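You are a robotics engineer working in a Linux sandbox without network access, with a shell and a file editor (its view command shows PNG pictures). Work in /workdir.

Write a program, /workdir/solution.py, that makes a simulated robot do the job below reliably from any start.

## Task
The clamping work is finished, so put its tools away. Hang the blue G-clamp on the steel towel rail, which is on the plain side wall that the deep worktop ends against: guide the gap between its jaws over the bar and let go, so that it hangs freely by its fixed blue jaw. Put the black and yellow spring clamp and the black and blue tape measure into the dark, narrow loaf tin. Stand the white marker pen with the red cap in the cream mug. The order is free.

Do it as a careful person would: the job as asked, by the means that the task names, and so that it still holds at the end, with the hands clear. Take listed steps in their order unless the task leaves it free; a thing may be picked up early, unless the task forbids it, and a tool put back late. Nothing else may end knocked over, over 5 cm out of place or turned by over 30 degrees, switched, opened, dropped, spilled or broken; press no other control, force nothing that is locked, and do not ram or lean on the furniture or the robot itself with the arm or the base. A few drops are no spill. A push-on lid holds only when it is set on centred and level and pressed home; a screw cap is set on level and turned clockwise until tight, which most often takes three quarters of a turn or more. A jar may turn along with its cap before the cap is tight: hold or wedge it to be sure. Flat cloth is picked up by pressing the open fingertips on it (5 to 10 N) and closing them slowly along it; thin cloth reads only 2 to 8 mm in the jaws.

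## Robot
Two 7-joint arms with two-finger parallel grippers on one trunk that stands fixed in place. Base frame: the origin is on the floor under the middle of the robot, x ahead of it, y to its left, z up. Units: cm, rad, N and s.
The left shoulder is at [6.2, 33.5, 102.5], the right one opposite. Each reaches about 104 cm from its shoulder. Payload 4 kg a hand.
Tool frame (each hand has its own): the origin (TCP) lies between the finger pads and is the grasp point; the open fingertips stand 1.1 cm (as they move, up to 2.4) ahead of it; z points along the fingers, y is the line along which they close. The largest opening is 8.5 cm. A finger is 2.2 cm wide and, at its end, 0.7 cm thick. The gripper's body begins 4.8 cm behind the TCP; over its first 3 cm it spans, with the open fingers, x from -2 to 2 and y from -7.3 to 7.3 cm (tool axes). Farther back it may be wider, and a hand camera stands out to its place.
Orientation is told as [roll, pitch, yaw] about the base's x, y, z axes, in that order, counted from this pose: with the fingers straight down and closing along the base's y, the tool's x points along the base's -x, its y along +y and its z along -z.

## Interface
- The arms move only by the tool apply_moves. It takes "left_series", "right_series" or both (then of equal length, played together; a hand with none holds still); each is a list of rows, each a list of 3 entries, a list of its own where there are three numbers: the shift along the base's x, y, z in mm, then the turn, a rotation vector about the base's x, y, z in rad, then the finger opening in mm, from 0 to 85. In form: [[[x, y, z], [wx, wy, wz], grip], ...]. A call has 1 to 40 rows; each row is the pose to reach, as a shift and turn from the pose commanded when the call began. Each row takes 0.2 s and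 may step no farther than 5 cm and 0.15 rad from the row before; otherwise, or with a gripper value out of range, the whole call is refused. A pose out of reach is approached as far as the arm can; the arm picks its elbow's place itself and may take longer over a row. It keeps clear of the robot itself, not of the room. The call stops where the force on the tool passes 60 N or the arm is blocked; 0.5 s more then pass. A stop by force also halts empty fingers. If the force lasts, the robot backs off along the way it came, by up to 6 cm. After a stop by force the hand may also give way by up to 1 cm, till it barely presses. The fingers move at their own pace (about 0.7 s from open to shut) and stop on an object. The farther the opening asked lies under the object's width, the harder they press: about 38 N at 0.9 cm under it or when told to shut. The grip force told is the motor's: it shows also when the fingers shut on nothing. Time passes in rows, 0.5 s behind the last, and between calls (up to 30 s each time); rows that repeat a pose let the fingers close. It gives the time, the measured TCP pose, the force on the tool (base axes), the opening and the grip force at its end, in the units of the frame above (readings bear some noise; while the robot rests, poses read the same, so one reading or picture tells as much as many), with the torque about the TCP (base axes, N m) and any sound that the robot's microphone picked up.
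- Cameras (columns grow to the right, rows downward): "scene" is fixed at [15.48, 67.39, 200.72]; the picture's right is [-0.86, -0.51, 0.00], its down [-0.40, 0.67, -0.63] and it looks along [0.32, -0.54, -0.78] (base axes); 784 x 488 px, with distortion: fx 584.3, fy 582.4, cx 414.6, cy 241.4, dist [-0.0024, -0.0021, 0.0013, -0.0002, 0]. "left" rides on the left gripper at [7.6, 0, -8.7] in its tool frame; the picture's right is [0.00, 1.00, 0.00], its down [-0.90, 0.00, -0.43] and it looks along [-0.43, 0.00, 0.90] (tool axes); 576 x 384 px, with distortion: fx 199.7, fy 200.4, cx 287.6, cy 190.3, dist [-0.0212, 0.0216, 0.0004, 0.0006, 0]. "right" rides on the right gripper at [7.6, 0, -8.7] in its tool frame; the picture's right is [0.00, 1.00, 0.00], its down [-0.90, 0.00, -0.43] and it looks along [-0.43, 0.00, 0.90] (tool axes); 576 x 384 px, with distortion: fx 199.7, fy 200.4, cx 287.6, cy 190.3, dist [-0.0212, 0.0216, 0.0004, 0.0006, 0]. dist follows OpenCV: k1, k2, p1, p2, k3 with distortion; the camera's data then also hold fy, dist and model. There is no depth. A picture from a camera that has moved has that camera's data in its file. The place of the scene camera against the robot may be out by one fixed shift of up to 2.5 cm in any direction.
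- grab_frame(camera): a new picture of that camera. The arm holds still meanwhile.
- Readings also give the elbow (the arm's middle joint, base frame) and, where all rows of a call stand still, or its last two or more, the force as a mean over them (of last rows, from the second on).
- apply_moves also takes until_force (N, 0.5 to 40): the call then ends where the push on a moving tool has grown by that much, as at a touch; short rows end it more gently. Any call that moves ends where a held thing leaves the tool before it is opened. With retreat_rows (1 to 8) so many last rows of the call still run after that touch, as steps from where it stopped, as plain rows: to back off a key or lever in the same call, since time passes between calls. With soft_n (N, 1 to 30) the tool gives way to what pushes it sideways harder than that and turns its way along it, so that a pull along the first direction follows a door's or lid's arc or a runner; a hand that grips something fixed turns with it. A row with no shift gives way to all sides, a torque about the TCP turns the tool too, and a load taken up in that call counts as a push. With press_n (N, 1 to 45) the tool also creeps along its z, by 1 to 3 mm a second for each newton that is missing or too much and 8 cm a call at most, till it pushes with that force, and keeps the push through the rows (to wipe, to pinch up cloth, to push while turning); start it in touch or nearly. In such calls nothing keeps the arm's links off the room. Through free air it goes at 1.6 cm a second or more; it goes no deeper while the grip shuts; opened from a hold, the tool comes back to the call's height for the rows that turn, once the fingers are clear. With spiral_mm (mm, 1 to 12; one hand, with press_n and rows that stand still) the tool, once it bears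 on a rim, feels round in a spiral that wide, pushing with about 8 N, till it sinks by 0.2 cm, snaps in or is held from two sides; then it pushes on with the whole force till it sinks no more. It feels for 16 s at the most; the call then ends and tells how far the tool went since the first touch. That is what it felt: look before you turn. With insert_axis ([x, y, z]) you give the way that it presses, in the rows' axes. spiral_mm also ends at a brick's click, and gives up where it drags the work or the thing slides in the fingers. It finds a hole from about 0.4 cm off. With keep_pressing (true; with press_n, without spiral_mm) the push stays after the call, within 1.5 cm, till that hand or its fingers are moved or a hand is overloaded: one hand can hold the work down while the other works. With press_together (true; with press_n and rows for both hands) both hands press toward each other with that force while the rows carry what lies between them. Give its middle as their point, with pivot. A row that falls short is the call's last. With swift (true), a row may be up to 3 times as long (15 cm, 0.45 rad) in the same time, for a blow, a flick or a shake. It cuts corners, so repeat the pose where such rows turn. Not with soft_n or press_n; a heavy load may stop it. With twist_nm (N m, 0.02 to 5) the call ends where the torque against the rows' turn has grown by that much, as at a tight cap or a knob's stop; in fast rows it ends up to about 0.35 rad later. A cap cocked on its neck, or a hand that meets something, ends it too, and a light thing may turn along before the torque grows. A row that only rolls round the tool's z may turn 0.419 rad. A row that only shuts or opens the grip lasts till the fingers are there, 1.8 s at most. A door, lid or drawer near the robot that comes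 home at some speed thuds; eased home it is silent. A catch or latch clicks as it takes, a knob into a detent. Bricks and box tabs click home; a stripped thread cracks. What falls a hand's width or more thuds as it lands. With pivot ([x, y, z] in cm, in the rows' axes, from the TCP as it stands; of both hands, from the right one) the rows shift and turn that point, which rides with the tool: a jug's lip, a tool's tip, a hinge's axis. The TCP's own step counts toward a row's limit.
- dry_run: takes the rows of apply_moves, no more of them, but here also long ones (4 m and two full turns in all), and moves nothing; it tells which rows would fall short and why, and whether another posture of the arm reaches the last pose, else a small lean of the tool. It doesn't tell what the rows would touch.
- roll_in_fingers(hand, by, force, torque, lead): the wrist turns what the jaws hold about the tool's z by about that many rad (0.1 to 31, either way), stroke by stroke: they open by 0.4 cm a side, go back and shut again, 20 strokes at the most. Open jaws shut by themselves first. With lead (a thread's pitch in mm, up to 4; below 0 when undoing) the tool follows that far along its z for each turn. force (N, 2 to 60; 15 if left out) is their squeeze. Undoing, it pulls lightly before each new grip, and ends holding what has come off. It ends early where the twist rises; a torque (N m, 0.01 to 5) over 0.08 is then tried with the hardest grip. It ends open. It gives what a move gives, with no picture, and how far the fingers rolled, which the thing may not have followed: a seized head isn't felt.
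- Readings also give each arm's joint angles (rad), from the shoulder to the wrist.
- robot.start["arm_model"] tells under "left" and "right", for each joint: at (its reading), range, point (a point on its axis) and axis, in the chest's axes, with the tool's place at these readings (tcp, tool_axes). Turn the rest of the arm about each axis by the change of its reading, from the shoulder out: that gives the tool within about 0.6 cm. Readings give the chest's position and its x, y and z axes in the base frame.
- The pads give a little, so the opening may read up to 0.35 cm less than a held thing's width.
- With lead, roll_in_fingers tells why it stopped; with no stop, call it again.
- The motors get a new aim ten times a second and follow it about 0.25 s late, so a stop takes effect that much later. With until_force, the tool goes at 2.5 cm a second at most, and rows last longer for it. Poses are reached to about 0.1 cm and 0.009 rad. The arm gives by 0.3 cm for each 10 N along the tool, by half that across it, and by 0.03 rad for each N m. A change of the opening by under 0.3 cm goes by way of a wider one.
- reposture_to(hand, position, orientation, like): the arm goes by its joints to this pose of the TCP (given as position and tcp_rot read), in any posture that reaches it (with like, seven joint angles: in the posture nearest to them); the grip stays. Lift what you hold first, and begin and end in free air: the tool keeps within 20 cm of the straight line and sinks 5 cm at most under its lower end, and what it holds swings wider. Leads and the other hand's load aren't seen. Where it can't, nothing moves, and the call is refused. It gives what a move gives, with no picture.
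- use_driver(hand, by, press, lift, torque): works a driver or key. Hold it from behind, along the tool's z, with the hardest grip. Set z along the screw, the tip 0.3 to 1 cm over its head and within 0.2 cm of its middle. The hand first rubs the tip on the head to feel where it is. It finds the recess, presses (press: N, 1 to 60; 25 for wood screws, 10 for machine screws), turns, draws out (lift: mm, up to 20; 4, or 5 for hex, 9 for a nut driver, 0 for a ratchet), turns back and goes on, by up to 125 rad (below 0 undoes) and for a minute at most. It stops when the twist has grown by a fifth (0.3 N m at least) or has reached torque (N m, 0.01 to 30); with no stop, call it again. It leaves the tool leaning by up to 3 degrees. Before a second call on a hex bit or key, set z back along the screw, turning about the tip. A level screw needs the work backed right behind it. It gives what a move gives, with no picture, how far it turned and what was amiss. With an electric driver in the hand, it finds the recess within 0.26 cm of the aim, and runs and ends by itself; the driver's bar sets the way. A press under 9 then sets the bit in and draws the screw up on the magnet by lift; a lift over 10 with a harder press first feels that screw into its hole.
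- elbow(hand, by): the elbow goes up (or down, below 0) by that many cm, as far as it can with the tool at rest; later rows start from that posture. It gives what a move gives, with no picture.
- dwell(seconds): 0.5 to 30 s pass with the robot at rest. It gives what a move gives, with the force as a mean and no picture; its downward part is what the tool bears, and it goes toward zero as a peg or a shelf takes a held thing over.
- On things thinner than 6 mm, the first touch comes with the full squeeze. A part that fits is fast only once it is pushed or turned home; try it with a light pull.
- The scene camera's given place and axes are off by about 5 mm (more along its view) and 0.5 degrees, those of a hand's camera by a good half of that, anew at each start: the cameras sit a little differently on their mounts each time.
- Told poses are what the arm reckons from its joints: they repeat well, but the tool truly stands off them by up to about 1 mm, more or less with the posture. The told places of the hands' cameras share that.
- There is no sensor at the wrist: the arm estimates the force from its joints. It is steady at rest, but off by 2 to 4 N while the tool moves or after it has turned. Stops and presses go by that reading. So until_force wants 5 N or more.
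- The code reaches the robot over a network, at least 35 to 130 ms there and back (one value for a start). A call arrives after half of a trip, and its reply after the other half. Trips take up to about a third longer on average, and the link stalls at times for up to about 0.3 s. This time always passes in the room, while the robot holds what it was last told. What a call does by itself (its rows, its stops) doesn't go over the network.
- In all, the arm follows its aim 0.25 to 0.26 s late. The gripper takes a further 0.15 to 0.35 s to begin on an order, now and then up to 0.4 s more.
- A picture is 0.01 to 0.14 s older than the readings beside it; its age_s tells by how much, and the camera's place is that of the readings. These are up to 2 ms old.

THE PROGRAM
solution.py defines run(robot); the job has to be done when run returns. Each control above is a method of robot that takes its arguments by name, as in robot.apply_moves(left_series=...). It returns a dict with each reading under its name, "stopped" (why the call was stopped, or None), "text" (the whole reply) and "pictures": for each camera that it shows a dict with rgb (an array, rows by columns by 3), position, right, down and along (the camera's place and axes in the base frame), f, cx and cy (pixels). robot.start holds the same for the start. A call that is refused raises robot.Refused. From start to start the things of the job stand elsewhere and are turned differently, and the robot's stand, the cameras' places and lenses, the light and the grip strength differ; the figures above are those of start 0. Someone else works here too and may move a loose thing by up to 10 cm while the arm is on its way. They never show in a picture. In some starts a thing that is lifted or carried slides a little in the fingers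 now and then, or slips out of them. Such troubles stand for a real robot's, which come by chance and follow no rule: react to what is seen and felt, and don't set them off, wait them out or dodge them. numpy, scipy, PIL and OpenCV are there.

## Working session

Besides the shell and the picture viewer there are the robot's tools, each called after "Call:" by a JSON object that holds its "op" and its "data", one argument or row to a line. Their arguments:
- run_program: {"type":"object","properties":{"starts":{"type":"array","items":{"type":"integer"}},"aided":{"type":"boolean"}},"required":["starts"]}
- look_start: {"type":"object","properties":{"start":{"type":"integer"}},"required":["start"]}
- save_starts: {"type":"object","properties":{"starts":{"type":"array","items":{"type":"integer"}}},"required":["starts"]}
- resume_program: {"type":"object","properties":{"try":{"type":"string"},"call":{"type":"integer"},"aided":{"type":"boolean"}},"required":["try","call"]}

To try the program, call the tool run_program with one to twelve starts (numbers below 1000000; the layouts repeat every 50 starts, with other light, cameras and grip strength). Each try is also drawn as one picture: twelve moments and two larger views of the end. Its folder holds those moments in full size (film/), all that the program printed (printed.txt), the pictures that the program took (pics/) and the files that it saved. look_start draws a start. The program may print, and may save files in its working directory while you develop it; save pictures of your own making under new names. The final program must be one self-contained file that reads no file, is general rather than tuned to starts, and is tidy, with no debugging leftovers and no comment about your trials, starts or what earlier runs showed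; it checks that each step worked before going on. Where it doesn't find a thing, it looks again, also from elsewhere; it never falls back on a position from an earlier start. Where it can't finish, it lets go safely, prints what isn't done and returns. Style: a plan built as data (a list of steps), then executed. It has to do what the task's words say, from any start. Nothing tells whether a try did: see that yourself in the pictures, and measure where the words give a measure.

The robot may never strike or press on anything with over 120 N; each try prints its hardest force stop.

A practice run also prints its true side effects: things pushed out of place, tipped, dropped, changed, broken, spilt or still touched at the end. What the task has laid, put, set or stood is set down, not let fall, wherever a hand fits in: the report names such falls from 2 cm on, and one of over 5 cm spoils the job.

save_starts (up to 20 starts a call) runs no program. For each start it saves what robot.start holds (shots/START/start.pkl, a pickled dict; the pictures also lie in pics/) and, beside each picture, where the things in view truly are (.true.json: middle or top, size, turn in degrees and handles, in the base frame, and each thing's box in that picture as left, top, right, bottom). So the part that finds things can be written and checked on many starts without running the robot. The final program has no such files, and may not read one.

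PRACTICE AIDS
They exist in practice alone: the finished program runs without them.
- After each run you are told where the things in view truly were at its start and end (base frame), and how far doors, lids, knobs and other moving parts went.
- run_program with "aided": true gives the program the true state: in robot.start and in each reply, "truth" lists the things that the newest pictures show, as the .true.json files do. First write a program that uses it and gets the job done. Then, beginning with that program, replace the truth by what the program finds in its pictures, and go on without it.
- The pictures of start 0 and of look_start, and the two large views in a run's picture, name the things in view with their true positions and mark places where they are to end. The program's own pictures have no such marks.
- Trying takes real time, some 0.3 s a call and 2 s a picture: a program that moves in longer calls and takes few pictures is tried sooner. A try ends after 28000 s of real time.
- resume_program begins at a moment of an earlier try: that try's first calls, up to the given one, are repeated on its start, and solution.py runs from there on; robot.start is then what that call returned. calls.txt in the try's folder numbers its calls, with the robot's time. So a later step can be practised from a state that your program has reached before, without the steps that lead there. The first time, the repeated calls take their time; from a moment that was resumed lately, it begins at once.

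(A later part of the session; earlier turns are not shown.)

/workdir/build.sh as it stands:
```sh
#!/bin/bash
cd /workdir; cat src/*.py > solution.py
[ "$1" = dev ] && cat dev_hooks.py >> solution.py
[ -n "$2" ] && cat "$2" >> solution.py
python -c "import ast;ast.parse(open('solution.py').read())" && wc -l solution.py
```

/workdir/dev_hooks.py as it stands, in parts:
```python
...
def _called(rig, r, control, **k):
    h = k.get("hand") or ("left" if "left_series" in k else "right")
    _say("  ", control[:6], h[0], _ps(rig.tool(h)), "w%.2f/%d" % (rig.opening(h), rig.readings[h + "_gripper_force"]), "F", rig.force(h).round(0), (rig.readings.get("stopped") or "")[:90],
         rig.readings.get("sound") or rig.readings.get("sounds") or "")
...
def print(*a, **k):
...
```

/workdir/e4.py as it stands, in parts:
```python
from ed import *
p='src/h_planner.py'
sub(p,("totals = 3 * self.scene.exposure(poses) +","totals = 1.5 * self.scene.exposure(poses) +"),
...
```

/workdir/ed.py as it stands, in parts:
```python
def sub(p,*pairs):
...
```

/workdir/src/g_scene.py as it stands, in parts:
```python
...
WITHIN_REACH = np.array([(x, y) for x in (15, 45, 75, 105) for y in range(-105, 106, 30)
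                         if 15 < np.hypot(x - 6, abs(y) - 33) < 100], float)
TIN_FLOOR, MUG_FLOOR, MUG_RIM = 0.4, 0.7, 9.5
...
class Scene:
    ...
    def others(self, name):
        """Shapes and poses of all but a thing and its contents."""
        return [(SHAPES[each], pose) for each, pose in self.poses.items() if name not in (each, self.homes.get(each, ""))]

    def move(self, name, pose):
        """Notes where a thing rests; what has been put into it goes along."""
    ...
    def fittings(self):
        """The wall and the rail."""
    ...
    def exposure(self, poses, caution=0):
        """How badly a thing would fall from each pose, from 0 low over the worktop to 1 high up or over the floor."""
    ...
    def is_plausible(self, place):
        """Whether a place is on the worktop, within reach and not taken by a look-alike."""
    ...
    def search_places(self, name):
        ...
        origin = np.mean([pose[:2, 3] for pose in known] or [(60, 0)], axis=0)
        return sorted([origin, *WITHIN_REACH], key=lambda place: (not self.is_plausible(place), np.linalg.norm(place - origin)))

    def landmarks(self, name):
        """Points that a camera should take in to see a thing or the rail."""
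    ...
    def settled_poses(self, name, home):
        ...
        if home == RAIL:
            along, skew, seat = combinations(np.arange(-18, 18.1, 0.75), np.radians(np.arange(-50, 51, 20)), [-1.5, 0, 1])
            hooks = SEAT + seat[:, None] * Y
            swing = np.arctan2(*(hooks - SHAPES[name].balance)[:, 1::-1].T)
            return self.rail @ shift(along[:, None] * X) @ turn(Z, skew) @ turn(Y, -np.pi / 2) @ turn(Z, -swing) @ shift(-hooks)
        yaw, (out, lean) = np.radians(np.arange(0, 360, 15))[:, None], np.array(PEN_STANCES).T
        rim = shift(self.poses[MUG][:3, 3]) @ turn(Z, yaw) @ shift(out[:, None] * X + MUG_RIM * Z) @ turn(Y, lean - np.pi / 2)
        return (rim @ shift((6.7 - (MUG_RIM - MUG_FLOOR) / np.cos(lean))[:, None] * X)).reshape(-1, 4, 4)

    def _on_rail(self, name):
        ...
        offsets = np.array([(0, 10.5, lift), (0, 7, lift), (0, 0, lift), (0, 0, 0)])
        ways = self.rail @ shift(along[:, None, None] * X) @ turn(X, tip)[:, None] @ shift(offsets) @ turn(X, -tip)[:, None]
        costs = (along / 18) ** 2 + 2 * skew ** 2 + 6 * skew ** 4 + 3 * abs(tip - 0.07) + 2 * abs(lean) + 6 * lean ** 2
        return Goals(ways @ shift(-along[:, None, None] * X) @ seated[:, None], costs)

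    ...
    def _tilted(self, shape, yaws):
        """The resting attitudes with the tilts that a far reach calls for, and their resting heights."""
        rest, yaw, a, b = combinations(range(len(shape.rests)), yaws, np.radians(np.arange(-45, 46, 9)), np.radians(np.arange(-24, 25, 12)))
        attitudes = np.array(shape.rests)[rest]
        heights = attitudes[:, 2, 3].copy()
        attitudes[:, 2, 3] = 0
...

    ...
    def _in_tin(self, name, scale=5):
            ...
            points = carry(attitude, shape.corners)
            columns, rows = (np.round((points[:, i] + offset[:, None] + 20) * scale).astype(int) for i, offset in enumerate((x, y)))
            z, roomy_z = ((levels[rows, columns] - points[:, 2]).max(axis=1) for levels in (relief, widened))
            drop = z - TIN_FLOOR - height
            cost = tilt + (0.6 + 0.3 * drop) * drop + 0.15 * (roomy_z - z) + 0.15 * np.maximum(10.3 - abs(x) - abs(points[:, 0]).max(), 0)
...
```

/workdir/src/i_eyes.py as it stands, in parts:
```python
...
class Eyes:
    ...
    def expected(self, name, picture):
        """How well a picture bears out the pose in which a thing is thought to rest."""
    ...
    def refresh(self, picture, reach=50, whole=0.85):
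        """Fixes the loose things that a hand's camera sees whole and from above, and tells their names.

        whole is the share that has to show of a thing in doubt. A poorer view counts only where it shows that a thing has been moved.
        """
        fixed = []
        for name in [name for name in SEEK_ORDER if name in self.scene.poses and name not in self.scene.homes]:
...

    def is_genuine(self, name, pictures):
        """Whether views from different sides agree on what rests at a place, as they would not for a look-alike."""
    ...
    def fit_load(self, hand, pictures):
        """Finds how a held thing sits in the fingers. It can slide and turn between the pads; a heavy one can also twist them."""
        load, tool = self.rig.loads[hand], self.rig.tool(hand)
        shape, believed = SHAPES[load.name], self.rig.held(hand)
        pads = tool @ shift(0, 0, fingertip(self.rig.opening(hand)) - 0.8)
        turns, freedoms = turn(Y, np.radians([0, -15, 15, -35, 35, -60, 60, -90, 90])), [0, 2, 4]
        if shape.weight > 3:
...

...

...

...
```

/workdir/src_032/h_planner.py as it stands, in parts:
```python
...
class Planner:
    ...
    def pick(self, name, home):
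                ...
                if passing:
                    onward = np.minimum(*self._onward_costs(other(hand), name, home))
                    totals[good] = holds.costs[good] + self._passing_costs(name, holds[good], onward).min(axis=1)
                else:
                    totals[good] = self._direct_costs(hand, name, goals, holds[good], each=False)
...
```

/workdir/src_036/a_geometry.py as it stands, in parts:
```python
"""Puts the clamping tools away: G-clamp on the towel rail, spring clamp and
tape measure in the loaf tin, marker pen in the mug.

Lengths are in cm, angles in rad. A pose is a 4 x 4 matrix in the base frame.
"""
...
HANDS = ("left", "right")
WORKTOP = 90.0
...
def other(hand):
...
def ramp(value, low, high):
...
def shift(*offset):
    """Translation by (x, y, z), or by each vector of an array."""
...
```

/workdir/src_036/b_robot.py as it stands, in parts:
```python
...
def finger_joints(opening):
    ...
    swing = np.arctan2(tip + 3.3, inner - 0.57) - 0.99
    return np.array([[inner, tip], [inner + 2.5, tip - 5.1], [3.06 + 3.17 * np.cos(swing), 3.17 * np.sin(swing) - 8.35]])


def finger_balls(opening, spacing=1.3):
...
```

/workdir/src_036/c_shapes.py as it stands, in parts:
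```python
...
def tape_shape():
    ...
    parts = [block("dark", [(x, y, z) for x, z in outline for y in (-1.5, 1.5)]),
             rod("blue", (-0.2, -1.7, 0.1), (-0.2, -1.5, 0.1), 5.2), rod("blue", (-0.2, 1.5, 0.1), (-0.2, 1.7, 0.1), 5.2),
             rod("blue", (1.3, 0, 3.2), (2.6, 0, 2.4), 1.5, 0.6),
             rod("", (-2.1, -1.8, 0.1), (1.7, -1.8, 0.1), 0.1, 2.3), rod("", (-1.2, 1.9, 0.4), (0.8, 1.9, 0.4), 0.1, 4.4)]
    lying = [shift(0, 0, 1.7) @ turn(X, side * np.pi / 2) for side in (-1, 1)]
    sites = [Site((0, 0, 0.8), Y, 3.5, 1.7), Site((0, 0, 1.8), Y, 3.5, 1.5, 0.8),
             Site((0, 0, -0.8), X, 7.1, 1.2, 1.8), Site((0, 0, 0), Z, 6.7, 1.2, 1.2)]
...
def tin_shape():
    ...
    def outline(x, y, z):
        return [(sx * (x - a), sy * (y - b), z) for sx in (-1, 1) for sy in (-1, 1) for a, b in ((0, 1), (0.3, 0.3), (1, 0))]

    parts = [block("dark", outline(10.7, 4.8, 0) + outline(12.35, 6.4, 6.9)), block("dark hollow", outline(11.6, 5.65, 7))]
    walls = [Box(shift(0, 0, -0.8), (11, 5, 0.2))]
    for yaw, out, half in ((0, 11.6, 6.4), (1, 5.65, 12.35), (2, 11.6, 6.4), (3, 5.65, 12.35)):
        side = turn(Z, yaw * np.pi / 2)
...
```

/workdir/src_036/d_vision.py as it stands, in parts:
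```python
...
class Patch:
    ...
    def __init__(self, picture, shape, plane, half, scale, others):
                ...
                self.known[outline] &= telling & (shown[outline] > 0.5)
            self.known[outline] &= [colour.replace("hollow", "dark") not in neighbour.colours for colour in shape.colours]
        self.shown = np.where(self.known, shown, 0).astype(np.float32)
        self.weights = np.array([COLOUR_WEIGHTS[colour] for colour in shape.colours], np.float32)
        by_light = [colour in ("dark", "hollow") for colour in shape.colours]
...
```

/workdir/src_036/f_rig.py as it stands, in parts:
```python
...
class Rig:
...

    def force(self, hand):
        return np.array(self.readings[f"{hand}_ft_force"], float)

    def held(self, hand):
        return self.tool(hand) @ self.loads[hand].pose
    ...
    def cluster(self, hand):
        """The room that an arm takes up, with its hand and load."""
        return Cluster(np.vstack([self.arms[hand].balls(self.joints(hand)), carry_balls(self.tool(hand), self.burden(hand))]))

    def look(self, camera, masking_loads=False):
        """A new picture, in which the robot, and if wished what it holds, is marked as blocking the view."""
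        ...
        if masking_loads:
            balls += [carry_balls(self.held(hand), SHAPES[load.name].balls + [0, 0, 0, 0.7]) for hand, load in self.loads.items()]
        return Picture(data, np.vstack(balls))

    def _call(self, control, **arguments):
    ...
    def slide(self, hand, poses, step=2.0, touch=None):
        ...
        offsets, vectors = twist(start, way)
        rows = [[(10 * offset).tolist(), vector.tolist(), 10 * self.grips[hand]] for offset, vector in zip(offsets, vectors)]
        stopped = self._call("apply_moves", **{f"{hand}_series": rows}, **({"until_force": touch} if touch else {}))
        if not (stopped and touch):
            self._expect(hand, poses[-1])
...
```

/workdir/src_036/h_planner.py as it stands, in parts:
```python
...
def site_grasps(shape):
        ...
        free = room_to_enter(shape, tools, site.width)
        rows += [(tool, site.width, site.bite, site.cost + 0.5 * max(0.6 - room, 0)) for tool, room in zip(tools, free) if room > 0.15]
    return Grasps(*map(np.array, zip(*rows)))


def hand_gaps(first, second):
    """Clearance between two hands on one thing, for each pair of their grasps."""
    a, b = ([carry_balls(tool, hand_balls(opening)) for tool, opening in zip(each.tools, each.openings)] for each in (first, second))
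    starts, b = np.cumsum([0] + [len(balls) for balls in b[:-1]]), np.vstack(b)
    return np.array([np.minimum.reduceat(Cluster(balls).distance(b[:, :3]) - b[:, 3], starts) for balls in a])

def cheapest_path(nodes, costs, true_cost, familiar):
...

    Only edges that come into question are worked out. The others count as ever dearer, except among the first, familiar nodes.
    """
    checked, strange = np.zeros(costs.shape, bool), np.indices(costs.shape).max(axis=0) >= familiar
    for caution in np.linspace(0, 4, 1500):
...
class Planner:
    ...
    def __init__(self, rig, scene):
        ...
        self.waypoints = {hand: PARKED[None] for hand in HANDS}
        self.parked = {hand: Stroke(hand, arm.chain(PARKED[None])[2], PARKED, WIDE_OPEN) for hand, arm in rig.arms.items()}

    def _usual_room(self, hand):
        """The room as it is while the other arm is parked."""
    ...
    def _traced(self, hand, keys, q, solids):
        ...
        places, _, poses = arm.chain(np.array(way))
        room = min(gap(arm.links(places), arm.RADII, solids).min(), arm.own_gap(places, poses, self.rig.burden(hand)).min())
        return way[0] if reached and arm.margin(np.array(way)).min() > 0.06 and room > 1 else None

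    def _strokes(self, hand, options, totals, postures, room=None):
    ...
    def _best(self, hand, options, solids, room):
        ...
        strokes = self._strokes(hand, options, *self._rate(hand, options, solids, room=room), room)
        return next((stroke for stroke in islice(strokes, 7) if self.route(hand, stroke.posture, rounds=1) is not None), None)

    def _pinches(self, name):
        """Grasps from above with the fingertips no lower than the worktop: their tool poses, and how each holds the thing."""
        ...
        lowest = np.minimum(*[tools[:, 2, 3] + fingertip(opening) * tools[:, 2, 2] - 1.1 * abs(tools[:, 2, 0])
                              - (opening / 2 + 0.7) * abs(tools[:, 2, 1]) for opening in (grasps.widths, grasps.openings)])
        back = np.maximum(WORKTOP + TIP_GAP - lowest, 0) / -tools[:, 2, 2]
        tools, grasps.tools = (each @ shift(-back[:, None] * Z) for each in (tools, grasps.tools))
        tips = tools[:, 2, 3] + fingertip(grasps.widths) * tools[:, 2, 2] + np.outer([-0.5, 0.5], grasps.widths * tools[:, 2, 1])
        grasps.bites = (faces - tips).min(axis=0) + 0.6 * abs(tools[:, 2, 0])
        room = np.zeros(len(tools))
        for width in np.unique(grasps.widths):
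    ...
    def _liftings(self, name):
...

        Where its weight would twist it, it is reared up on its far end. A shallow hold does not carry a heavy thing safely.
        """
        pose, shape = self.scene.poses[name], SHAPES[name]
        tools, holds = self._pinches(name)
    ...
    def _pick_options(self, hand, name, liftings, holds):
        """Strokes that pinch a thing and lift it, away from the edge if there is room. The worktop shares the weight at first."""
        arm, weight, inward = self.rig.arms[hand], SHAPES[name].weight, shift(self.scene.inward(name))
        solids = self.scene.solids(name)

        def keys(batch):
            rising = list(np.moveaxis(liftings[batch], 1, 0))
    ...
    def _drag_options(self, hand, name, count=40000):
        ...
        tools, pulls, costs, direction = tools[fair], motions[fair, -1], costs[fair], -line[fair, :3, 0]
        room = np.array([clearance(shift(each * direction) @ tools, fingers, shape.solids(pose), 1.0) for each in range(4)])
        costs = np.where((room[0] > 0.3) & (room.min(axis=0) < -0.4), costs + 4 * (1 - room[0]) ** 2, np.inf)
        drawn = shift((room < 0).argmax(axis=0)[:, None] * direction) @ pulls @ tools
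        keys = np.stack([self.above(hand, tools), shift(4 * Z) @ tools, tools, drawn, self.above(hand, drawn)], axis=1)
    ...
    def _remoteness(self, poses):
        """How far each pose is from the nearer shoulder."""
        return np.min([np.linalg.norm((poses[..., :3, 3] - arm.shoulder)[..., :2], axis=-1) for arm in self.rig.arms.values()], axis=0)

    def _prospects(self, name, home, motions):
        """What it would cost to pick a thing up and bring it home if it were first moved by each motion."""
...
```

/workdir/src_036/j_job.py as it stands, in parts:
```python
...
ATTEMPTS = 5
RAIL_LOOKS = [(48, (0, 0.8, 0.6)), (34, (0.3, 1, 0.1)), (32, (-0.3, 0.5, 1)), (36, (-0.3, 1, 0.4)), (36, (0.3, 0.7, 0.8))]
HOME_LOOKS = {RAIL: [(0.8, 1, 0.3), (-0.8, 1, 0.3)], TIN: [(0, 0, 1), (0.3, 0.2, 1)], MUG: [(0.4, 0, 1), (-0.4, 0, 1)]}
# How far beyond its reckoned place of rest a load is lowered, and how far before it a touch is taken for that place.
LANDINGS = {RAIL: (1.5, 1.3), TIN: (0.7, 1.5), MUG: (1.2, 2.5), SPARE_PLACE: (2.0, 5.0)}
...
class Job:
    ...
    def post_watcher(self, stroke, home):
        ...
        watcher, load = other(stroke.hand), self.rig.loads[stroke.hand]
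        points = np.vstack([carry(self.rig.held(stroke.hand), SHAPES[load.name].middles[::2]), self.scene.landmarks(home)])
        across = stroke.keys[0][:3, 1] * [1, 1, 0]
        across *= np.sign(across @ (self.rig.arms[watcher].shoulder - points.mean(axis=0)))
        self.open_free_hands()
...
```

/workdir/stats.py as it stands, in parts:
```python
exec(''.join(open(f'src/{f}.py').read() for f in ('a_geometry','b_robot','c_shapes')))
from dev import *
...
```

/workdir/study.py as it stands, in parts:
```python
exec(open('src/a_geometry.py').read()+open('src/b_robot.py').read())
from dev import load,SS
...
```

```bash
cd /workdir && rm -rf src_037 && cp -r src src_037 && cat > wrapit.py <<'EOF'
R = {}
def r(f, n, text): R.setdefault(f, {})[n] = text.strip("\n")
r("a_geometry", 175, '''
        distances = cdist(points.reshape(-1, 3), self.balls[:, :3]) - self.balls[:, 3]
        return distances.min(axis=1).reshape(points.shape[:-1])''')
r("a_geometry", 208, '''
        crossed = (along > 0) & (along < lengths) & (distance ** 2 - along ** 2 < radius ** 2)
        blocked |= (distance > radius + 2) & crossed''')
r("b_robot", 24, '''
    return np.array([[inner, tip], [inner + 2.5, tip - 5.1],
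                     [3.06 + 3.17 * np.cos(swing), 3.17 * np.sin(swing) - 8.35]])''')
r("c_shapes", 70, '''
        halfway = [(part.corners + middle) / 2 for part, middle in zip(self.parts, self.middles)]
        points = np.vstack([self.corners, self.middles] + halfway)''')
r("c_shapes", 94, '''
    rests = [shift(0, 0, 1.05) @ turn(X, roll) for roll in (-0.1, np.pi + 0.1)]
    return Shape(parts, "blue", rests, sites, weight=7.0, balance=(1.0, 0.5, 0))''')
r("c_shapes", 114, '''
             rod("blue", (-0.2, -1.7, 0.1), (-0.2, -1.5, 0.1), 5.2),
             rod("blue", (-0.2, 1.5, 0.1), (-0.2, 1.7, 0.1), 5.2),''')
r("c_shapes", 116, '''
             rod("", (-2.1, -1.8, 0.1), (1.7, -1.8, 0.1), 0.1, 2.3),
             rod("", (-1.2, 1.9, 0.4), (0.8, 1.9, 0.4), 0.1, 4.4)]''')
r("c_shapes", 134, '''
        return [(sx * (x - a), sy * (y - b), z)
                for sx in (-1, 1) for sy in (-1, 1) for a, b in ((0, 1), (0.3, 0.3), (1, 0))]''')
r("c_shapes", 136, '''
    parts = [block("dark", outline(10.7, 4.8, 0) + outline(12.35, 6.4, 6.9)),
             block("dark hollow", outline(11.6, 5.65, 7))]''')
r("d_vision", 120, '''
            self.known[outline] &= [colour.replace("hollow", "dark") not in neighbour.colours
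                                    for colour in shape.colours]''')
r("d_vision", 159, '''
        """The sighting of the thing at a pose. A crisp outline makes up for colour that an edge-on view lacks."""''')
r("d_vision", 168, '''
        share = np.average(visible / areas, weights=self.weights)
        return Sighting(pose, max(match, min(outline, 1.5 * match)), share, outline)''')
r("d_vision", 182, '''
        anchor = int(self.middle - left), int(self.middle - top)
        return sum(cv2.filter2D(shown[..., i], -1, stencil[..., i], anchor=anchor)''')
r("d_vision", 208, '''
    plane = facing(middle, middle - picture.eye, picture.axes[:, 0])
    return Patch(picture, shape, plane, half, min(5.0, 100 / half), others)''')
r("d_vision", 231, '''
    fits = [polish(score, seed, shift(middle), [0, 1, 3, 4, 5]) for seed in seeds]
    best = patch.judge(grounded(max(fits, key=score)))''')
r("d_vision", 232, '''
    leans = np.linalg.norm((best.pose - sighting.pose)[2, :3]) > 0.25
    return best if leans and best.rank > sighting.rank + 0.06 else sighting''')
r("e_rail", 42, '''
        long_enough = np.linalg.norm(segments[:, 0] - segments[:, 1], axis=1) > 15
        segments = segments[(self.free[row, column] > 0) & long_enough]''')
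r("e_rail", 77, '''
        line = carry(pose[None], RAIL_LINE)
        edges = [view.picture.sample(each, line)[..., 0].mean() for view, each in zip(views, layers)]''')
r("f_rig", 58, '''
        return Cluster(np.vstack([self.arms[hand].balls(self.joints(hand)),
                                  carry_balls(self.tool(hand), self.burden(hand))]))''')
r("f_rig", 68, '''
            balls += [carry_balls(self.held(hand), SHAPES[load.name].balls + [0, 0, 0, 0.7])
                      for hand, load in self.loads.items()]''')
r("f_rig", 98, '''
        rows = [[(10 * offset).tolist(), vector.tolist(), 10 * self.grips[hand]]
                for offset, vector in zip(offsets, vectors)]''')
r("g_scene", 39, '''
        return [(SHAPES[each], pose) for each, pose in self.poses.items()
                if name not in (each, self.homes.get(each, ""))]''')
r("g_scene", 69, '''
        if home not in SHAPES:
            return False
        return SHAPES[home].parts[0].box.at(self.poses[home]).distance(self.poses[name][:3, 3] + Z) < 0''')
r("g_scene", 72, '''
        """Takes a thing for missing; if it was unproven, its first and last place count as those of look-alikes."""''')
r("g_scene", 82, '''
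        """Sets the bench's frame (on the worktop, level with the foremost thing, x to the back) and its free lane.''')
r("g_scene", 99, '''
        wall = Box(shift(0, -RAIL_DEPTH - 50, 0), (300, 50, 300))
        return [box.at(self.rail) for box in [wall] + [part.box for part in parts]]''')
r("g_scene", 103, '''
        worktop, behind = Box(shift(0, 0, WORKTOP - 50), (300, 300, 50)), Box(shift(-75, 0, 100), (50, 300, 200))
        solids = TRUNK + self.fittings() + [worktop, behind]''')
r("g_scene", 126, '''
        free = clearance(poses, SHAPES[name].balls, self.solids(name)) > 0
        useful = free & ((inverse(self.bench) @ poses)[:, 0, 3] < 9)''')
r("g_scene", 136, '''
        places = balance + shares[:, None] * offsets[:, None]
        motions = shift(places) @ turn(Z, shares * yaws[:, None]) @ shift(-balance)''')
r("g_scene", 147, '''
        taken = any(np.linalg.norm(place - decoy) < 7 for decoy in self.decoys)
        if taken or np.hypot(place[0] - 6, abs(place[1]) - 33) > 110:''')
r("g_scene", 155, '''
        return sorted([origin, *WITHIN_REACH],
                      key=lambda place: (not self.is_plausible(place), np.linalg.norm(place - origin)))''')
r("g_scene", 170, '''
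            along, skew, seat = combinations(np.arange(-18, 18.1, 0.75), np.radians(np.arange(-50, 51, 20)),
                                             [-1.5, 0, 1])''')
r("g_scene", 173, '''
            on_bar = self.rail @ shift(along[:, None] * X) @ turn(Z, skew)
            return on_bar @ turn(Y, -np.pi / 2) @ turn(Z, -swing) @ shift(-hooks)''')
r("g_scene", 175, '''
        rim = shift(self.poses[MUG][:3, 3]) @ turn(Z, yaw) @ shift(out[:, None] * X + MUG_RIM * Z)
        rim = rim @ turn(Y, lean - np.pi / 2)''')
r("g_scene", 183, '''
        on_bar = shift(along[:, None] * X) @ turn(Y, lean) @ turn(X, tip) @ turn(Z, skew)
        seated = on_bar @ turn(Y, -np.pi / 2) @ shift(-seats)''')
r("g_scene", 186, '''
        ways = self.rail @ shift(along[:, None, None] * X) @ turn(X, tip)[:, None]
        ways = ways @ shift(offsets) @ turn(X, -tip)[:, None]''')
r("g_scene", 200, '''
        rest, yaw, a, b = combinations(range(len(shape.rests)), yaws,
                                       np.radians(np.arange(-45, 46, 9)), np.radians(np.arange(-24, 25, 12)))''')
r("g_scene", 221, '''
            corners = carry(inverse(self.poses[TIN]) @ self.poses[name], SHAPES[name].corners)''')
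r("g_scene", 222, '''
            hull, layer = cv2.convexHull(((corners[:, :2] + 20) * scale).astype(np.int32)), np.zeros_like(relief)
            cv2.fillConvexPoly(layer, hull, corners[:, 2].max())''')
r("g_scene", 235, '''
            columns, rows = (np.round((points[:, i] + offset[:, None] + 20) * scale).astype(int)
                             for i, offset in enumerate((x, y)))''')
r("g_scene", 238, '''
            from_end = np.maximum(10.3 - abs(x) - abs(points[:, 0]).max(), 0)
            cost = tilt + (0.6 + 0.3 * drop) * drop + 0.15 * (roomy_z - z) + 0.15 * from_end''')
P = "h_planner"
r(P, 61, '''
    ways = tools[:, None] @ shift(-np.arange(0, 6, 0.7)[:, None] * Z)
    return clearance(ways, balls, shape.solids(np.eye(4)), 1.0).min(axis=1)''')
r(P, 72, '''
        rows += [(tool, site.width, site.bite, site.cost + 0.5 * max(0.6 - room, 0))
                 for tool, room in zip(tools, free) if room > 0.15]''')
r(P, 78, '''
    a, b = ([carry_balls(tool, hand_balls(opening)) for tool, opening in zip(each.tools, each.openings)]
            for each in (first, second))''')
r(P, 86, '''
    Only edges that come into question are worked out. The others count as ever dearer, except among the first,
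    familiar nodes.''')
r(P, 90, '''
        reckoned = costs * (1 + caution * (strange & ~checked))
        before, path = dijkstra(reckoned, indices=0, return_predecessors=True)[1], [1]''')
r(P, 121, '''
    """Many possible strokes: their costs so far, the widths and weight that they pinch, and their key poses."""''')
r(P, 137, '''
        self.parked = {hand: Stroke(hand, arm.chain(PARKED[None])[2], PARKED, WIDE_OPEN)
                       for hand, arm in rig.arms.items()}''')
r(P, 192, '''
            checks = [(HAND_BODY, room + solids + [self._mount(hand)], 0.7, True)]''')
r(P, 193, '''
            checks += [(finger_balls(opening_for(width)), self.scene.fittings() + solids, 0.0,
                        options.widths[batch] == width) for width in np.unique(options.widths[batch])]''')
r(P, 194, '''
            for balls, against, spare, chosen in checks:''')
r(P, 196, '''
                least = clearance(steps[chosen], balls, against, 2.2).min(axis=1)
                free[chosen] = np.minimum(free[chosen], least - spare)''')
r(P, 216, '''
        room = min(gap(arm.links(places), arm.RADII, solids).min(),
                   arm.own_gap(places, poses, self.rig.burden(hand)).min())''')
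r(P, 230, '''
        return next((stroke for stroke in islice(strokes, 7)
                     if self.route(hand, stroke.posture, rounds=1) is not None), None)''')
r(P, 233, '''
        """Grasps from above with the fingertips no lower than the worktop: their tool poses, and how each holds."""''')
r(P, 236, '''
        from_above = np.flatnonzero((tools[:, 2, 2] < -0.55) & (abs(tools[:, 2, 1]) < 0.3))
        index, roll = combinations(from_above, np.radians(np.arange(-24, 25, 6)))''')
r(P, 242, '''
                              - (opening / 2 + 0.7) * abs(tools[:, 2, 1])
                              for opening in (grasps.widths, grasps.openings)])''')
r(P, 245, '''
        tips = tools[:, 2, 3] + fingertip(grasps.widths) * tools[:, 2, 2]
        tips = tips + np.outer([-0.5, 0.5], grasps.widths * tools[:, 2, 1])''')
r(P, 260, '''
        Where its weight would twist it, it is reared up on its far end. A shallow hold does not carry a heavy
        thing safely.''')
r(P, 272, '''
        shallow = 0.13 * shape.weight ** 2 * ramp(holds.bites, 0.75, 0.62)
        holds.costs += strain + 2 * np.maximum(strain - 1.2, 0) + 0.8 * rear + shallow''')
r(P, 276, '''
        """Strokes that pinch a thing and lift it, away from the edge if there is room.

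        The worktop shares the weight at first.
        """''')
r(P, 340, '''
            passed = {each: grasps.costs + self._passing_costs(name, grasps, direct[other(each)]).min(axis=1)
                      for each in HANDS}''')
r(P, 341, '''
            self.onward[name, home] = {each: (direct[each], passed[each]) for each in HANDS}''')
r(P, 347, '''
            onward = np.minimum(*self._onward_costs(other(hand), name, home))
            return holds.costs + self._passing_costs(name, holds, onward).min(axis=1)''')
r(P, 358, '''
            good = np.argsort(holds.costs)[:min(120, np.isfinite(holds.costs).sum())]
            rated.append((hand, options, holds, postures, good))''')
r(P, 385, '''
        room = np.array([clearance(shift(each * direction) @ tools, fingers, shape.solids(pose), 1.0)
                         for each in range(4)])''')
r(P, 393, '''
        return np.min([np.linalg.norm((poses[..., :3, 3] - arm.shoulder)[..., :2], axis=-1)
                       for arm in self.rig.arms.values()], axis=0)''')
r(P, 402, '''
            moved = motions[motion, None] @ liftings[hold]
            options = self._pick_options(hand, name, moved, replace(holds, costs=totals)[hold])''')
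r(P, 407, '''
        """Strokes that pinch a thing and slide it to, or toward, where it can be picked for less than the limit."""''')
r(P, 418, '''
        onward = 3 * np.maximum(gains, near @ gains / near.sum(axis=1).max(initial=1))
        either = np.hstack(list(pinching.values())) / 2''')
r(P, 421, '''
            by_hold = (either + onward[:, None]).min(axis=0, initial=np.inf)
            onward = np.minimum(onward, step + (either + by_hold).min(axis=1))''')
r(P, 463, '''
        """The best stroke that brings the hand's load home, if there is one; a begun one is not given up lightly."""''')
r(P, 501, '''
        """Strokes in which the giver offers its load and the taker grasps it, well placed for the next stroke."""''')
r(P, 508, '''
        carriage = 0.02 * distance + 0.5 * angle + self.scene.exposure(poses, caution=10)
        totals = grasps[giver].frailty(SHAPES[name]) * carriage''')
r(P, 513, '''
            crossing = np.maximum(15 - wrists[:, 0, 1] * np.sign(arm.shoulder[1]), 0)
            totals += 2 * self._risk(name, grasps[hand], poses) + 0.05 * crossing''')
r(P, 566, '''
        openings = np.full(count, self.rig.opening(hand))
        options = Options(costs, openings, self.rig.weight(hand), lambda batch: tools[batch, None])''')
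r(P, 608, '''
            nearby = self._postures_near(hand, ends if path is None else path)
            known, fresh = (each[(arm.margin(each) > 0.15) & (room(each) > 3.2)]''')
r(P, 609, '''
                            for each in (self.waypoints[hand], nearby))''')
r(P, 626, '''
        """Random postures about a way: drawn toward the open air, to just above its start or to just before its end.''')
r(P, 641, '''
        raised = shift(self.random.normal(8 * Z, 4, (count // 10, 3))) @ last
        poses[1::10] = raised @ shift(self.random.uniform(-20, 6, (count // 10, 1)).clip(max=0) * Z)''')
r("i_eyes", 52, '''
        whole is the share that has to show of a thing in doubt. A poorer view counts only where it shows that a
        thing has been moved.''')
r("i_eyes", 63, '''
            moved = (displacement(SHAPES[name], pose, sighting.pose) > 3
                     and sighting.refutes(self.expected(name, picture)))''')
r("i_eyes", 97, '''
        """Finds how a held thing sits in the fingers.

        It can slide and turn between the pads; a heavy one can also twist them.
        """''')
J = "j_job"
r(J, 8, '''
RAIL_LOOKS = [(48, (0, 0.8, 0.6)), (34, (0.3, 1, 0.1)), (32, (-0.3, 0.5, 1)),
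              (36, (-0.3, 1, 0.4)), (36, (0.3, 0.7, 0.8))]''')
r(J, 125, '''
            direction = self.scene.rail[:3, :3] @ direction
            picture = self.view(self.scene.landmarks(RAIL), distance, direction, masking_loads=True)''')
r(J, 151, '''
                fixed = self.eyes.refresh(picture, whole=max(0.85 - 0.08 * looks, 0.55))
                if name in fixed and self.identify(name, picture):''')
r(J, 160, '''
            second = self.view(self.scene.landmarks(name), 32, side + Z, leeway=0.5)
            if self.eyes.is_genuine(name, [picture, second or picture]):''')
r(J, 250, '''
            tool = self.rig.tool(hand)
            self.ways_out[hand] = [shift(4 * Z) @ tool, self.planner.above(hand, tool[None])[0]]''')
r(J, 301, '''
            worth_trying = passes_left and limit > HANDOVER_COST + 1.5
            passing = self.planner.handover(hand, home, limit, last=passes_left == 1) if worth_trying else None''')
r(J, 312, '''
        points = np.vstack([carry(self.rig.held(stroke.hand), SHAPES[load.name].middles[::2]),
                            self.scene.landmarks(home)])''')
r(J, 368, '''
        last = self.scene.last_seen.get(name)
        if last is not None and cdist([last[:2, 3]], self.scene.landmarks(home)[:, :2]).min() < 11:''')
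r(J, 429, '''
                    undone = [LET_GO_SAFELY] + waiting[waiting.index(step):]
                    print("Not done:", "; ".join(each.title for each in undone))''')
for f, reps in R.items():
    lines = open(f"src_037/{f}.py").read().split("\n")
    for n, t in reps.items(): lines[n - 1] = t
    open(f"src/{f}.py", "w").write("\n".join(lines))
from ed import sub
sub("src/f_rig.py", ('''    def force(self, hand):
        return np.array(self.readings[f"{hand}_ft_force"], float)

''', ''))
sub("src/d_vision.py", ('''anchor=anchor)
                   for i in range(len(self.weights)))''', '''anchor=anchor) for i in range(len(self.weights)))'''))
sub("src/a_geometry.py", ('''Lengths are in cm, angles in rad.''', '''The things are found by fitting their shapes to the cameras' pictures, first roughly with the scene camera and then
from near by with the hands' cameras. Grasps, places and ways are chosen from a model of the arms and the room. PLAN,
at the end, lists the steps; each one is checked by sight and touch, and is tried again if it did not work.

Lengths are in cm, angles in rad.'''), ('''on the towel rail, spring clamp and
tape measure in the loaf tin, marker pen in the mug.''', '''on the towel rail, spring clamp and tape measure in the loaf tin, marker
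pen in the mug.'''))
EOF
python wrapit.py; sed -i 's/rig.force(h).round(0)/np.round(rig.readings[h + "_ft_force"])/' dev_hooks.py; awk 'length>120 {print FILENAME":"FNR":"$0}' src/*.py; diff -U1 src_037/h_planner.py src/h_planner.py | grep -A9 -n "for balls, against\|self.onward\[name, home\] =\|known, fresh" | head -70; ./build.sh; cat tp1.py | head -60
```

```text
46:-            for balls, against, spare, chosen in [(HAND_BODY, room + solids + [self._mount(hand)], 0.7, True)] + [
47--                    (finger_balls(opening_for(width)), self.scene.fittings() + solids, 0.0, options.widths[batch] == width)
48--                    for width in np.unique(options.widths[batch])]:
49-+            checks = [(HAND_BODY, room + solids + [self._mount(hand)], 0.7, True)]
50-+            checks += [(finger_balls(opening_for(width)), self.scene.fittings() + solids, 0.0,
51-+                        options.widths[batch] == width) for width in np.unique(options.widths[batch])]
52:+            for balls, against, spare, chosen in checks:
53-                 chosen = chosen & (free > 0.2)
54--                free[chosen] = np.minimum(free[chosen], clearance(steps[chosen], balls, against, 2.2).min(axis=1) - spare)
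55-+                least = clearance(steps[chosen], balls, against, 2.2).min(axis=1)
56-+                free[chosen] = np.minimum(free[chosen], least - spare)
57-             batch, keys, free = (each[free > 0.2] for each in (batch, keys, free))
58-@@ -215,3 +223,4 @@
59-         places, _, poses = arm.chain(np.array(way))
60--        room = min(gap(arm.links(places), arm.RADII, solids).min(), arm.own_gap(places, poses, self.rig.burden(hand)).min())
61-+        room = min(gap(arm.links(places), arm.RADII, solids).min(),
--
112:-            self.onward[name, home] = {each: (
113--                direct[each], grasps.costs + self._passing_costs(name, grasps, direct[other(each)]).min(axis=1)) for each in HANDS}
114-+            passed = {each: grasps.costs + self._passing_costs(name, grasps, direct[other(each)]).min(axis=1)
115-+                      for each in HANDS}
116:+            self.onward[name, home] = {each: (direct[each], passed[each]) for each in HANDS}
117-         return self.onward[name, home][hand]
118-@@ -346,3 +365,4 @@
119-         if passing:
120--            return holds.costs + self._passing_costs(name, holds, np.minimum(*self._onward_costs(other(hand), name, home))).min(axis=1)
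121-+            onward = np.minimum(*self._onward_costs(other(hand), name, home))
122-+            return holds.costs + self._passing_costs(name, holds, onward).min(axis=1)
123-         return self._direct_costs(hand, name, self.scene.goals(name, home), holds, each)
124-@@ -357,3 +377,4 @@
125-             holds.costs, postures = self._rate(hand, options, self.scene.solids(name), np.arange(len(holds.costs)))
--
195:             known, fresh = (each[(arm.margin(each) > 0.15) & (room(each) > 3.2)]
196--                            for each in (self.waypoints[hand], self._postures_near(hand, ends if path is None else path)))
197-+                            for each in (self.waypoints[hand], nearby))
198:             nodes = np.vstack([ends, known, fresh[np.argsort(hazard(fresh) // 3, kind="stable")[:150]]])
199-@@ -625,3 +655,3 @@
200-     def _postures_near(self, hand, way, count=900):
201--        """Random postures about a way: drawn toward the open air, to just above its start or to just above and short of its end.
202-+        """Random postures about a way: drawn toward the open air, to just above its start or to just before its end.
203- 
204-@@ -640,3 +670,4 @@
205-         poses[::5, :3, 3] = self.random.normal(first[:3, 3] + 9 * Z, 4, (count // 5, 3))
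206--        poses[1::10] = shift(self.random.normal(8 * Z, 4, (count // 10, 3))) @ last @ shift(self.random.uniform(-20, 6, (count // 10, 1)).clip(max=0) * Z)
207-+        raised = shift(self.random.normal(8 * Z, 4, (count // 10, 3))) @ last
2575 solution.py
from lib import *
import warnings; warnings.simplefilter("ignore")
class Fake:
    Refused=RuntimeError
    def __init__(s,d): s.start=d
def setq(rig,h,q,w=None):
    P=rig.arms[h].chain(q)[2]; rig.readings[h+'_joint angles']=q; rig.readings[h+'_position']=P[:3,3]
    rig.readings[h+'_tcp_rot']=Rotation.from_matrix((P@FINGERS_DOWN)[:3,:3]).as_euler('xyz')
    if w is not None: rig.readings[h+'_gripper_width']=w
def lean(P): return int(round(np.degrees(np.arccos(np.clip(-P[2,2],-1,1)))))
def desc(G):
    g=inverse(G.pose); p=g[:3,3]+g[:3,2]*1.5; return '(%.1f,%.0f %s)'%(p[0],p[1],'xyz'[abs(g[:3,1]).argmax()])
def trial(s,jit=0,seed=0,only=None):
    d,T=load(s); rig=Rig(Fake(d)); sc=Scene(); rng=np.random.default_rng(seed)
    sc.poses={n:true_pose(n,T) for n in SHAPES if true_pose(n,T) is not None}
    if MUG not in sc.poses: sc.poses[MUG]=sc.poses[TIN]@shift(-25,-8,0) if (sc.poses[TIN]@shift(-25,0,0))[1,3]>sc.poses[TIN][1,3] else sc.poses[TIN]@shift(25,8,0)
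    for n in (only or []):
        if jit: a=rng.uniform(0,7); sc.poses[n]=shift(sc.poses[n][:3,3]+jit*np.array([np.cos(a),np.sin(a),0]))@turn(Z,rng.uniform(0,7))@shift(-sc.poses[n][:3,3])@sc.poses[n]
    sc.taken_from=dict(sc.poses); sc.last_seen=dict(sc.poses); sc.rail=true_pose('towel rail',T); sc.outline_bench(); pl=Planner(rig,sc); out=[]; notes=[]
    def go(st):
        o=other(st.hand)
        r=pl.route(st.hand,st.posture)
        if r is None: raise Setback('route')
        if st.hand in rig.loads and rig.loads[st.hand].name==G_CLAMP:
            W=np.concatenate([np.linspace(a,b,15) for a,b in zip(r,r[1:])]); P=rig.arms[st.hand].chain(W)[2]@rig.loads[st.hand].pose
            N=EASY_SQUEEZE*np.sqrt(pl._present_grasp(st.hand).strain(SHAPES[G_CLAMP],P)); off=sc.exposure(P)>.5; D=-rig.arms[st.hand].chain(W)[2][:,2,2]; notes.append('N%d/%d,d%.1f,M%.1f'%(N.max(),N[off].max(initial=0),D[off].max(initial=0),np.sqrt(rig.arms[st.hand].overload(*rig.arms[st.hand].chain(W)[:2],7.).max())))
        setq(rig,st.hand,st.posture); return len(r)-2
    for h in HANDS: go(pl.parked[h])
    for n,home in ((G_CLAMP,RAIL),(SPRING_CLAMP,TIN),(TAPE,TIN),(MARKER,MUG)):
        if only and n not in only: continue
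        t0=time.time(); txt=n[:2]+':'
        if only==[G_CLAMP]: [sc.poses.pop(m,None) for m in (SPRING_CLAMP,TAPE,MARKER)]
        try:
            k=0; st,G=pl.approach(n,home,k)
            while G is None:
                M=st.keys[-2]@inverse(st.keys[2]); M[2,3]=0; k+=1
                txt+='%s%s(w%.1f l%d c%.1f %dcm %ddeg) '%('DRAG' if st.width<0 else 'TURN',st.hand[0],st.width,lean(st.keys[2]),st.cost,apart(M@sc.poses[n],sc.poses[n])[0],np.degrees(yaw_of(M))); sc.poses[n]=M@sc.poses[n]
                if k>5: raise Setback('loop')
                st,G=pl.approach(n,home,k)
            h=st.hand; v=go(st)
            txt+='%s%s l%d r%d c%.1f'%(h[0].upper(),desc(G),lean(st.keys[2]),np.degrees(abs(np.arcsin(st.keys[2][2,1]))),st.cost)+(' rear%d'%np.degrees(apart(st.keys[2],st.keys[6])[1]+.01)).replace(' rear0','')
            q=st.posture
            for K in st.keys: q=rig.arms[h].follow(q,K,8)[0]
            rig.loads[h]=G; txt+=' b%.2f'%G.bite; setq(rig,h,q,st.width); del sc.poses[n]
            for k in range(3):
                st=pl.place(h,home); lim=st.cost if st else np.inf
                ho=pl.handover(h,home,lim,k==1) if lim>HANDOVER_COST+1.5 and k<2 else None
                if not ho: break
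                v+=go(ho[0]); setq(rig,other(h),rig.joints(other(h)),ho[1].opening); v+=go(ho[1]); del rig.loads[h]; setq(rig,h,rig.arms[h].follow(ho[0].posture,ho[0].keys[1])[0]); g=h; h=other(h)
                rig.loads[h]=ho[2]; setq(rig,h,rig.arms[h].follow(ho[1].posture,ho[1].keys[1])[0],ho[1].width); v+=go(pl.parked[g]); txt+=' >%s%s e%.1f'%(h[0].upper(),desc(ho[2]),sc.exposure(ho[1].keys[1]@ho[2].pose))+'(%d,%d)'%tuple((inverse(sc.bench)@ho[1].keys[1]@ho[2].pose)[[0,2],3])
            if st is None: raise Setback('no place')
            v+=go(st); P=st.keys[3]@rig.loads[h].pose; sc.poses[n]=P; sc.homes[n]=home; del rig.loads[h]
            txt+=' put l%d c%.1f'%(lean(st.keys[3]),st.cost)+(' z%.1f'%(P[2,3]-90) if home==TIN else ' sk%d'%np.degrees(wrap(yaw_of(inverse(sc.rail)@P@turn(Z,np.pi/2))-np.pi/2)) if home==RAIL else '')
            if home==TIN: sc.poses[n]=flat(P[0,3],P[1,3],yaw_of(P),90.4)@SHAPES[n].rests[0]
            v+=go(pl.parked[h]); txt+=' v%d'%v
        except Setback as e: txt+=' FAIL '+str(e); rig.loads.clear(); [setq(rig,h,pl.parked[h].posture) for h in HANDS]
        out.append(txt+' %.0fs'%(time.time()-t0))
    print(s,*out,' '.join(notes),sep=' | ',flush=True)
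if __name__=='__main__':
    only=[n for n in SHAPES if n[:2] in os.environ.get('ONLY','')]
```

```bash
cd /workdir && head -20 lib.py; (time python tp1.py 0 3) > /tmp/new.txt 2>&1; mv src src_new; cp -r src_037 src; ./build.sh; (time python tp1.py 0 3) > /tmp/old.txt 2>&1; rm -rf src; mv src_new src; ./build.sh; cat /tmp/new.txt /tmp/old.txt
```

```text
import glob,time,sys
for f in sorted(glob.glob('/workdir/src/*.py')): exec(compile(open(f).read(),f,'exec'))
from dev import *
from mont import mont
np.set_printoptions(precision=2,suppress=True,linewidth=200)
def toolpose(d,h):
    P=shift(d[h+'_position']); P[:3,:3]=Rotation.from_euler('xyz',d[h+'_tcp_rot']).as_matrix(); return P@FINGERS_DOWN
def arms_of(d): return {h:Arm(d['arm_model'][h],np.array(d['chest position'])) for h in HANDS}
def balls_of(d,arms): return np.vstack([np.vstack([arms[h].balls(np.array(d[h+'_joint angles'])),carry_balls(toolpose(d,h),hand_outline(d[h+'_gripper_width']))]) for h in HANDS])
def overlay(c,items,k=2,cover=None):
    c=dict(c); c.update(f=c['f']*k,fy=c['fy']*k,cx=c['cx']*k+(k-1)/2,cy=c['cy']*k+(k-1)/2); im=cv2.resize(c['rgb'][...,::-1],None,fx=k,fy=k,interpolation=cv2.INTER_CUBIC)
    for n,P,col in items:
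        S=SHAPES[n]; L=np.zeros(im.shape[:2],np.uint8); W=carry(P,S.corners)
        if ((W-c['position'])@c['along']).min()<1: continue
        uv=np.clip(proj(c,W),-5000,5000); dep=np.linalg.norm(carry(P,S.middles)-c['position'],axis=1)
        for i in np.argsort(-dep):
            cl=S.parts[i].colour
            cv2.fillConvexPoly(L,cv2.convexHull((uv[S.spans[i]:S.spans[i+1]]*16).astype(np.int32)),1+S.colours.index(cl.split()[-1]) if cl else 9,shift=4)
        im[cv2.morphologyEx(L,cv2.MORPH_GRADIENT,np.ones((2,2)))>0]=col
    if cover is not None:
2492 solution.py
2575 solution.py
0 | G-:TURNr(w7.7 l24 c-21.5 13cm -74deg) R(-3.6,0 x) l42 r0 c9.8 rear78 b0.76 put l86 c6.4 sk-35 v4 20s | sp:L(-2.1,-3 y) l24 r0 c6.5 b1.10 put l40 c6.1 z3.9 v1 12s | ta:L(-0.4,-0 y) l36 r0 c3.9 b1.57 put l42 c2.1 z3.9 v1 6s | ma:L(4.6,-0 y) l12 r11 c2.1 b0.37 put l80 c1.1 v2 2s | N12/1,d0.1,M0.0
3 | G-:L(-3.6,0 x) l42 r0 c10.1 rear78 b0.76 put l86 c6.1 sk-35 v4 11s | sp:L(-2.1,-3 y) l24 r0 c5.0 b1.10 put l33 c4.7 z3.2 v0 21s | ta:L(0.0,0 y) l12 r11 c5.1 b1.10 put l26 c1.6 z4.4 v1 26s | ma:L(4.7,0 y) l13 r5 c1.5 b0.59 put l78 c1.2 v2 3s | N10/5,d0.1,M0.0

real	1m41.779s
user	1m35.110s
sys	0m5.343s
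0 | G-:TURNr(w7.7 l24 c-21.5 13cm -74deg) R(-3.6,0 x) l42 r0 c9.8 rear78 b0.76 put l86 c6.4 sk-35 v4 23s | sp:L(-2.1,-3 y) l24 r0 c6.5 b1.10 put l40 c6.1 z3.9 v1 13s | ta:L(-0.4,-0 y) l36 r0 c3.9 b1.57 put l42 c2.1 z3.9 v1 7s | ma:L(4.6,-0 y) l12 r11 c2.1 b0.37 put l80 c1.1 v2 2s | N12/1,d0.1,M0.0
3 | G-:L(-3.6,0 x) l42 r0 c10.1 rear78 b0.76 put l86 c6.1 sk-35 v4 11s | sp:L(-2.1,-3 y) l24 r0 c5.0 b1.10 put l33 c4.7 z3.2 v0 18s | ta:L(0.0,0 y) l12 r11 c5.1 b1.10 put l26 c1.6 z4.4 v1 25s | ma:L(4.7,0 y) l13 r5 c1.5 b0.59 put l78 c1.2 v2 4s | N10/5,d0.1,M0.0

real	1m44.635s
user	1m38.943s
sys	0m5.698s
```

```bash
cd /workdir && cat > lint.py <<'EOF'
import ast, builtins, symtable, re
s = open("solution.py").read(); t = ast.parse(s)
# undefined globals
top = symtable.symtable(s, "solution.py", "exec")
defined = {x.get_name() for x in top.get_symbols() if x.is_assigned() or x.is_imported() or x.is_namespace()} | set(dir(builtins))
def walk(tb):
    for x in tb.get_symbols():
        if x.is_global() and x.is_referenced() and x.get_name() not in defined: print("undefined", tb.get_name(), x.get_name())
        if tb.get_type() == "function" and x.is_local() and x.is_assigned() and not x.is_referenced() and not x.is_parameter() and x.get_name() != "_":
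            if not re.search(r"\b%s\b" % x.get_name(), " ".join(y.get_name() for c in allk(tb) for y in c.get_symbols())): print("unused local", tb.get_name(), x.get_name())
    for c in tb.get_children(): walk(c)
def allk(tb):
    return [d for c in tb.get_children() for d in [c] + allk(c)]
walk(top)
names = [n.name for n in ast.walk(t) if isinstance(n, (ast.FunctionDef, ast.ClassDef))] + [x.id for n in t.body if isinstance(n, ast.Assign) for x in ast.walk(n.targets[0]) if isinstance(x, ast.Name)]
for n in set(names):
    if len(re.findall(r"\b%s\b" % n, s)) < 2 and not n.startswith("__"): print("unused", n)
print(re.findall(r".*(?:open\(|pickle|truth|start \d|TODO|debug).*", s))
EOF
python lint.py
```

```text
unused local finger_balls half
unused local finger_balls sx
unused local finger_balls sy
unused local hand_balls line
unused local hand_balls side
unused local postures wrist
unused local __init__ maps
unused local guesses yaws
unused local __init__ smooth
unused local find_rail rough
unused local score line
unused local __init__ chest
unused local hand_gaps starts
unused local _liftings axes
unused local keys safer
unused local _onward_costs grasps
unused local _onward_costs goals
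unused local _onward_costs direct
unused local _onward_costs passed
unused local scan held
unused local is_genuine shape
unused local is_genuine pose
[]
```

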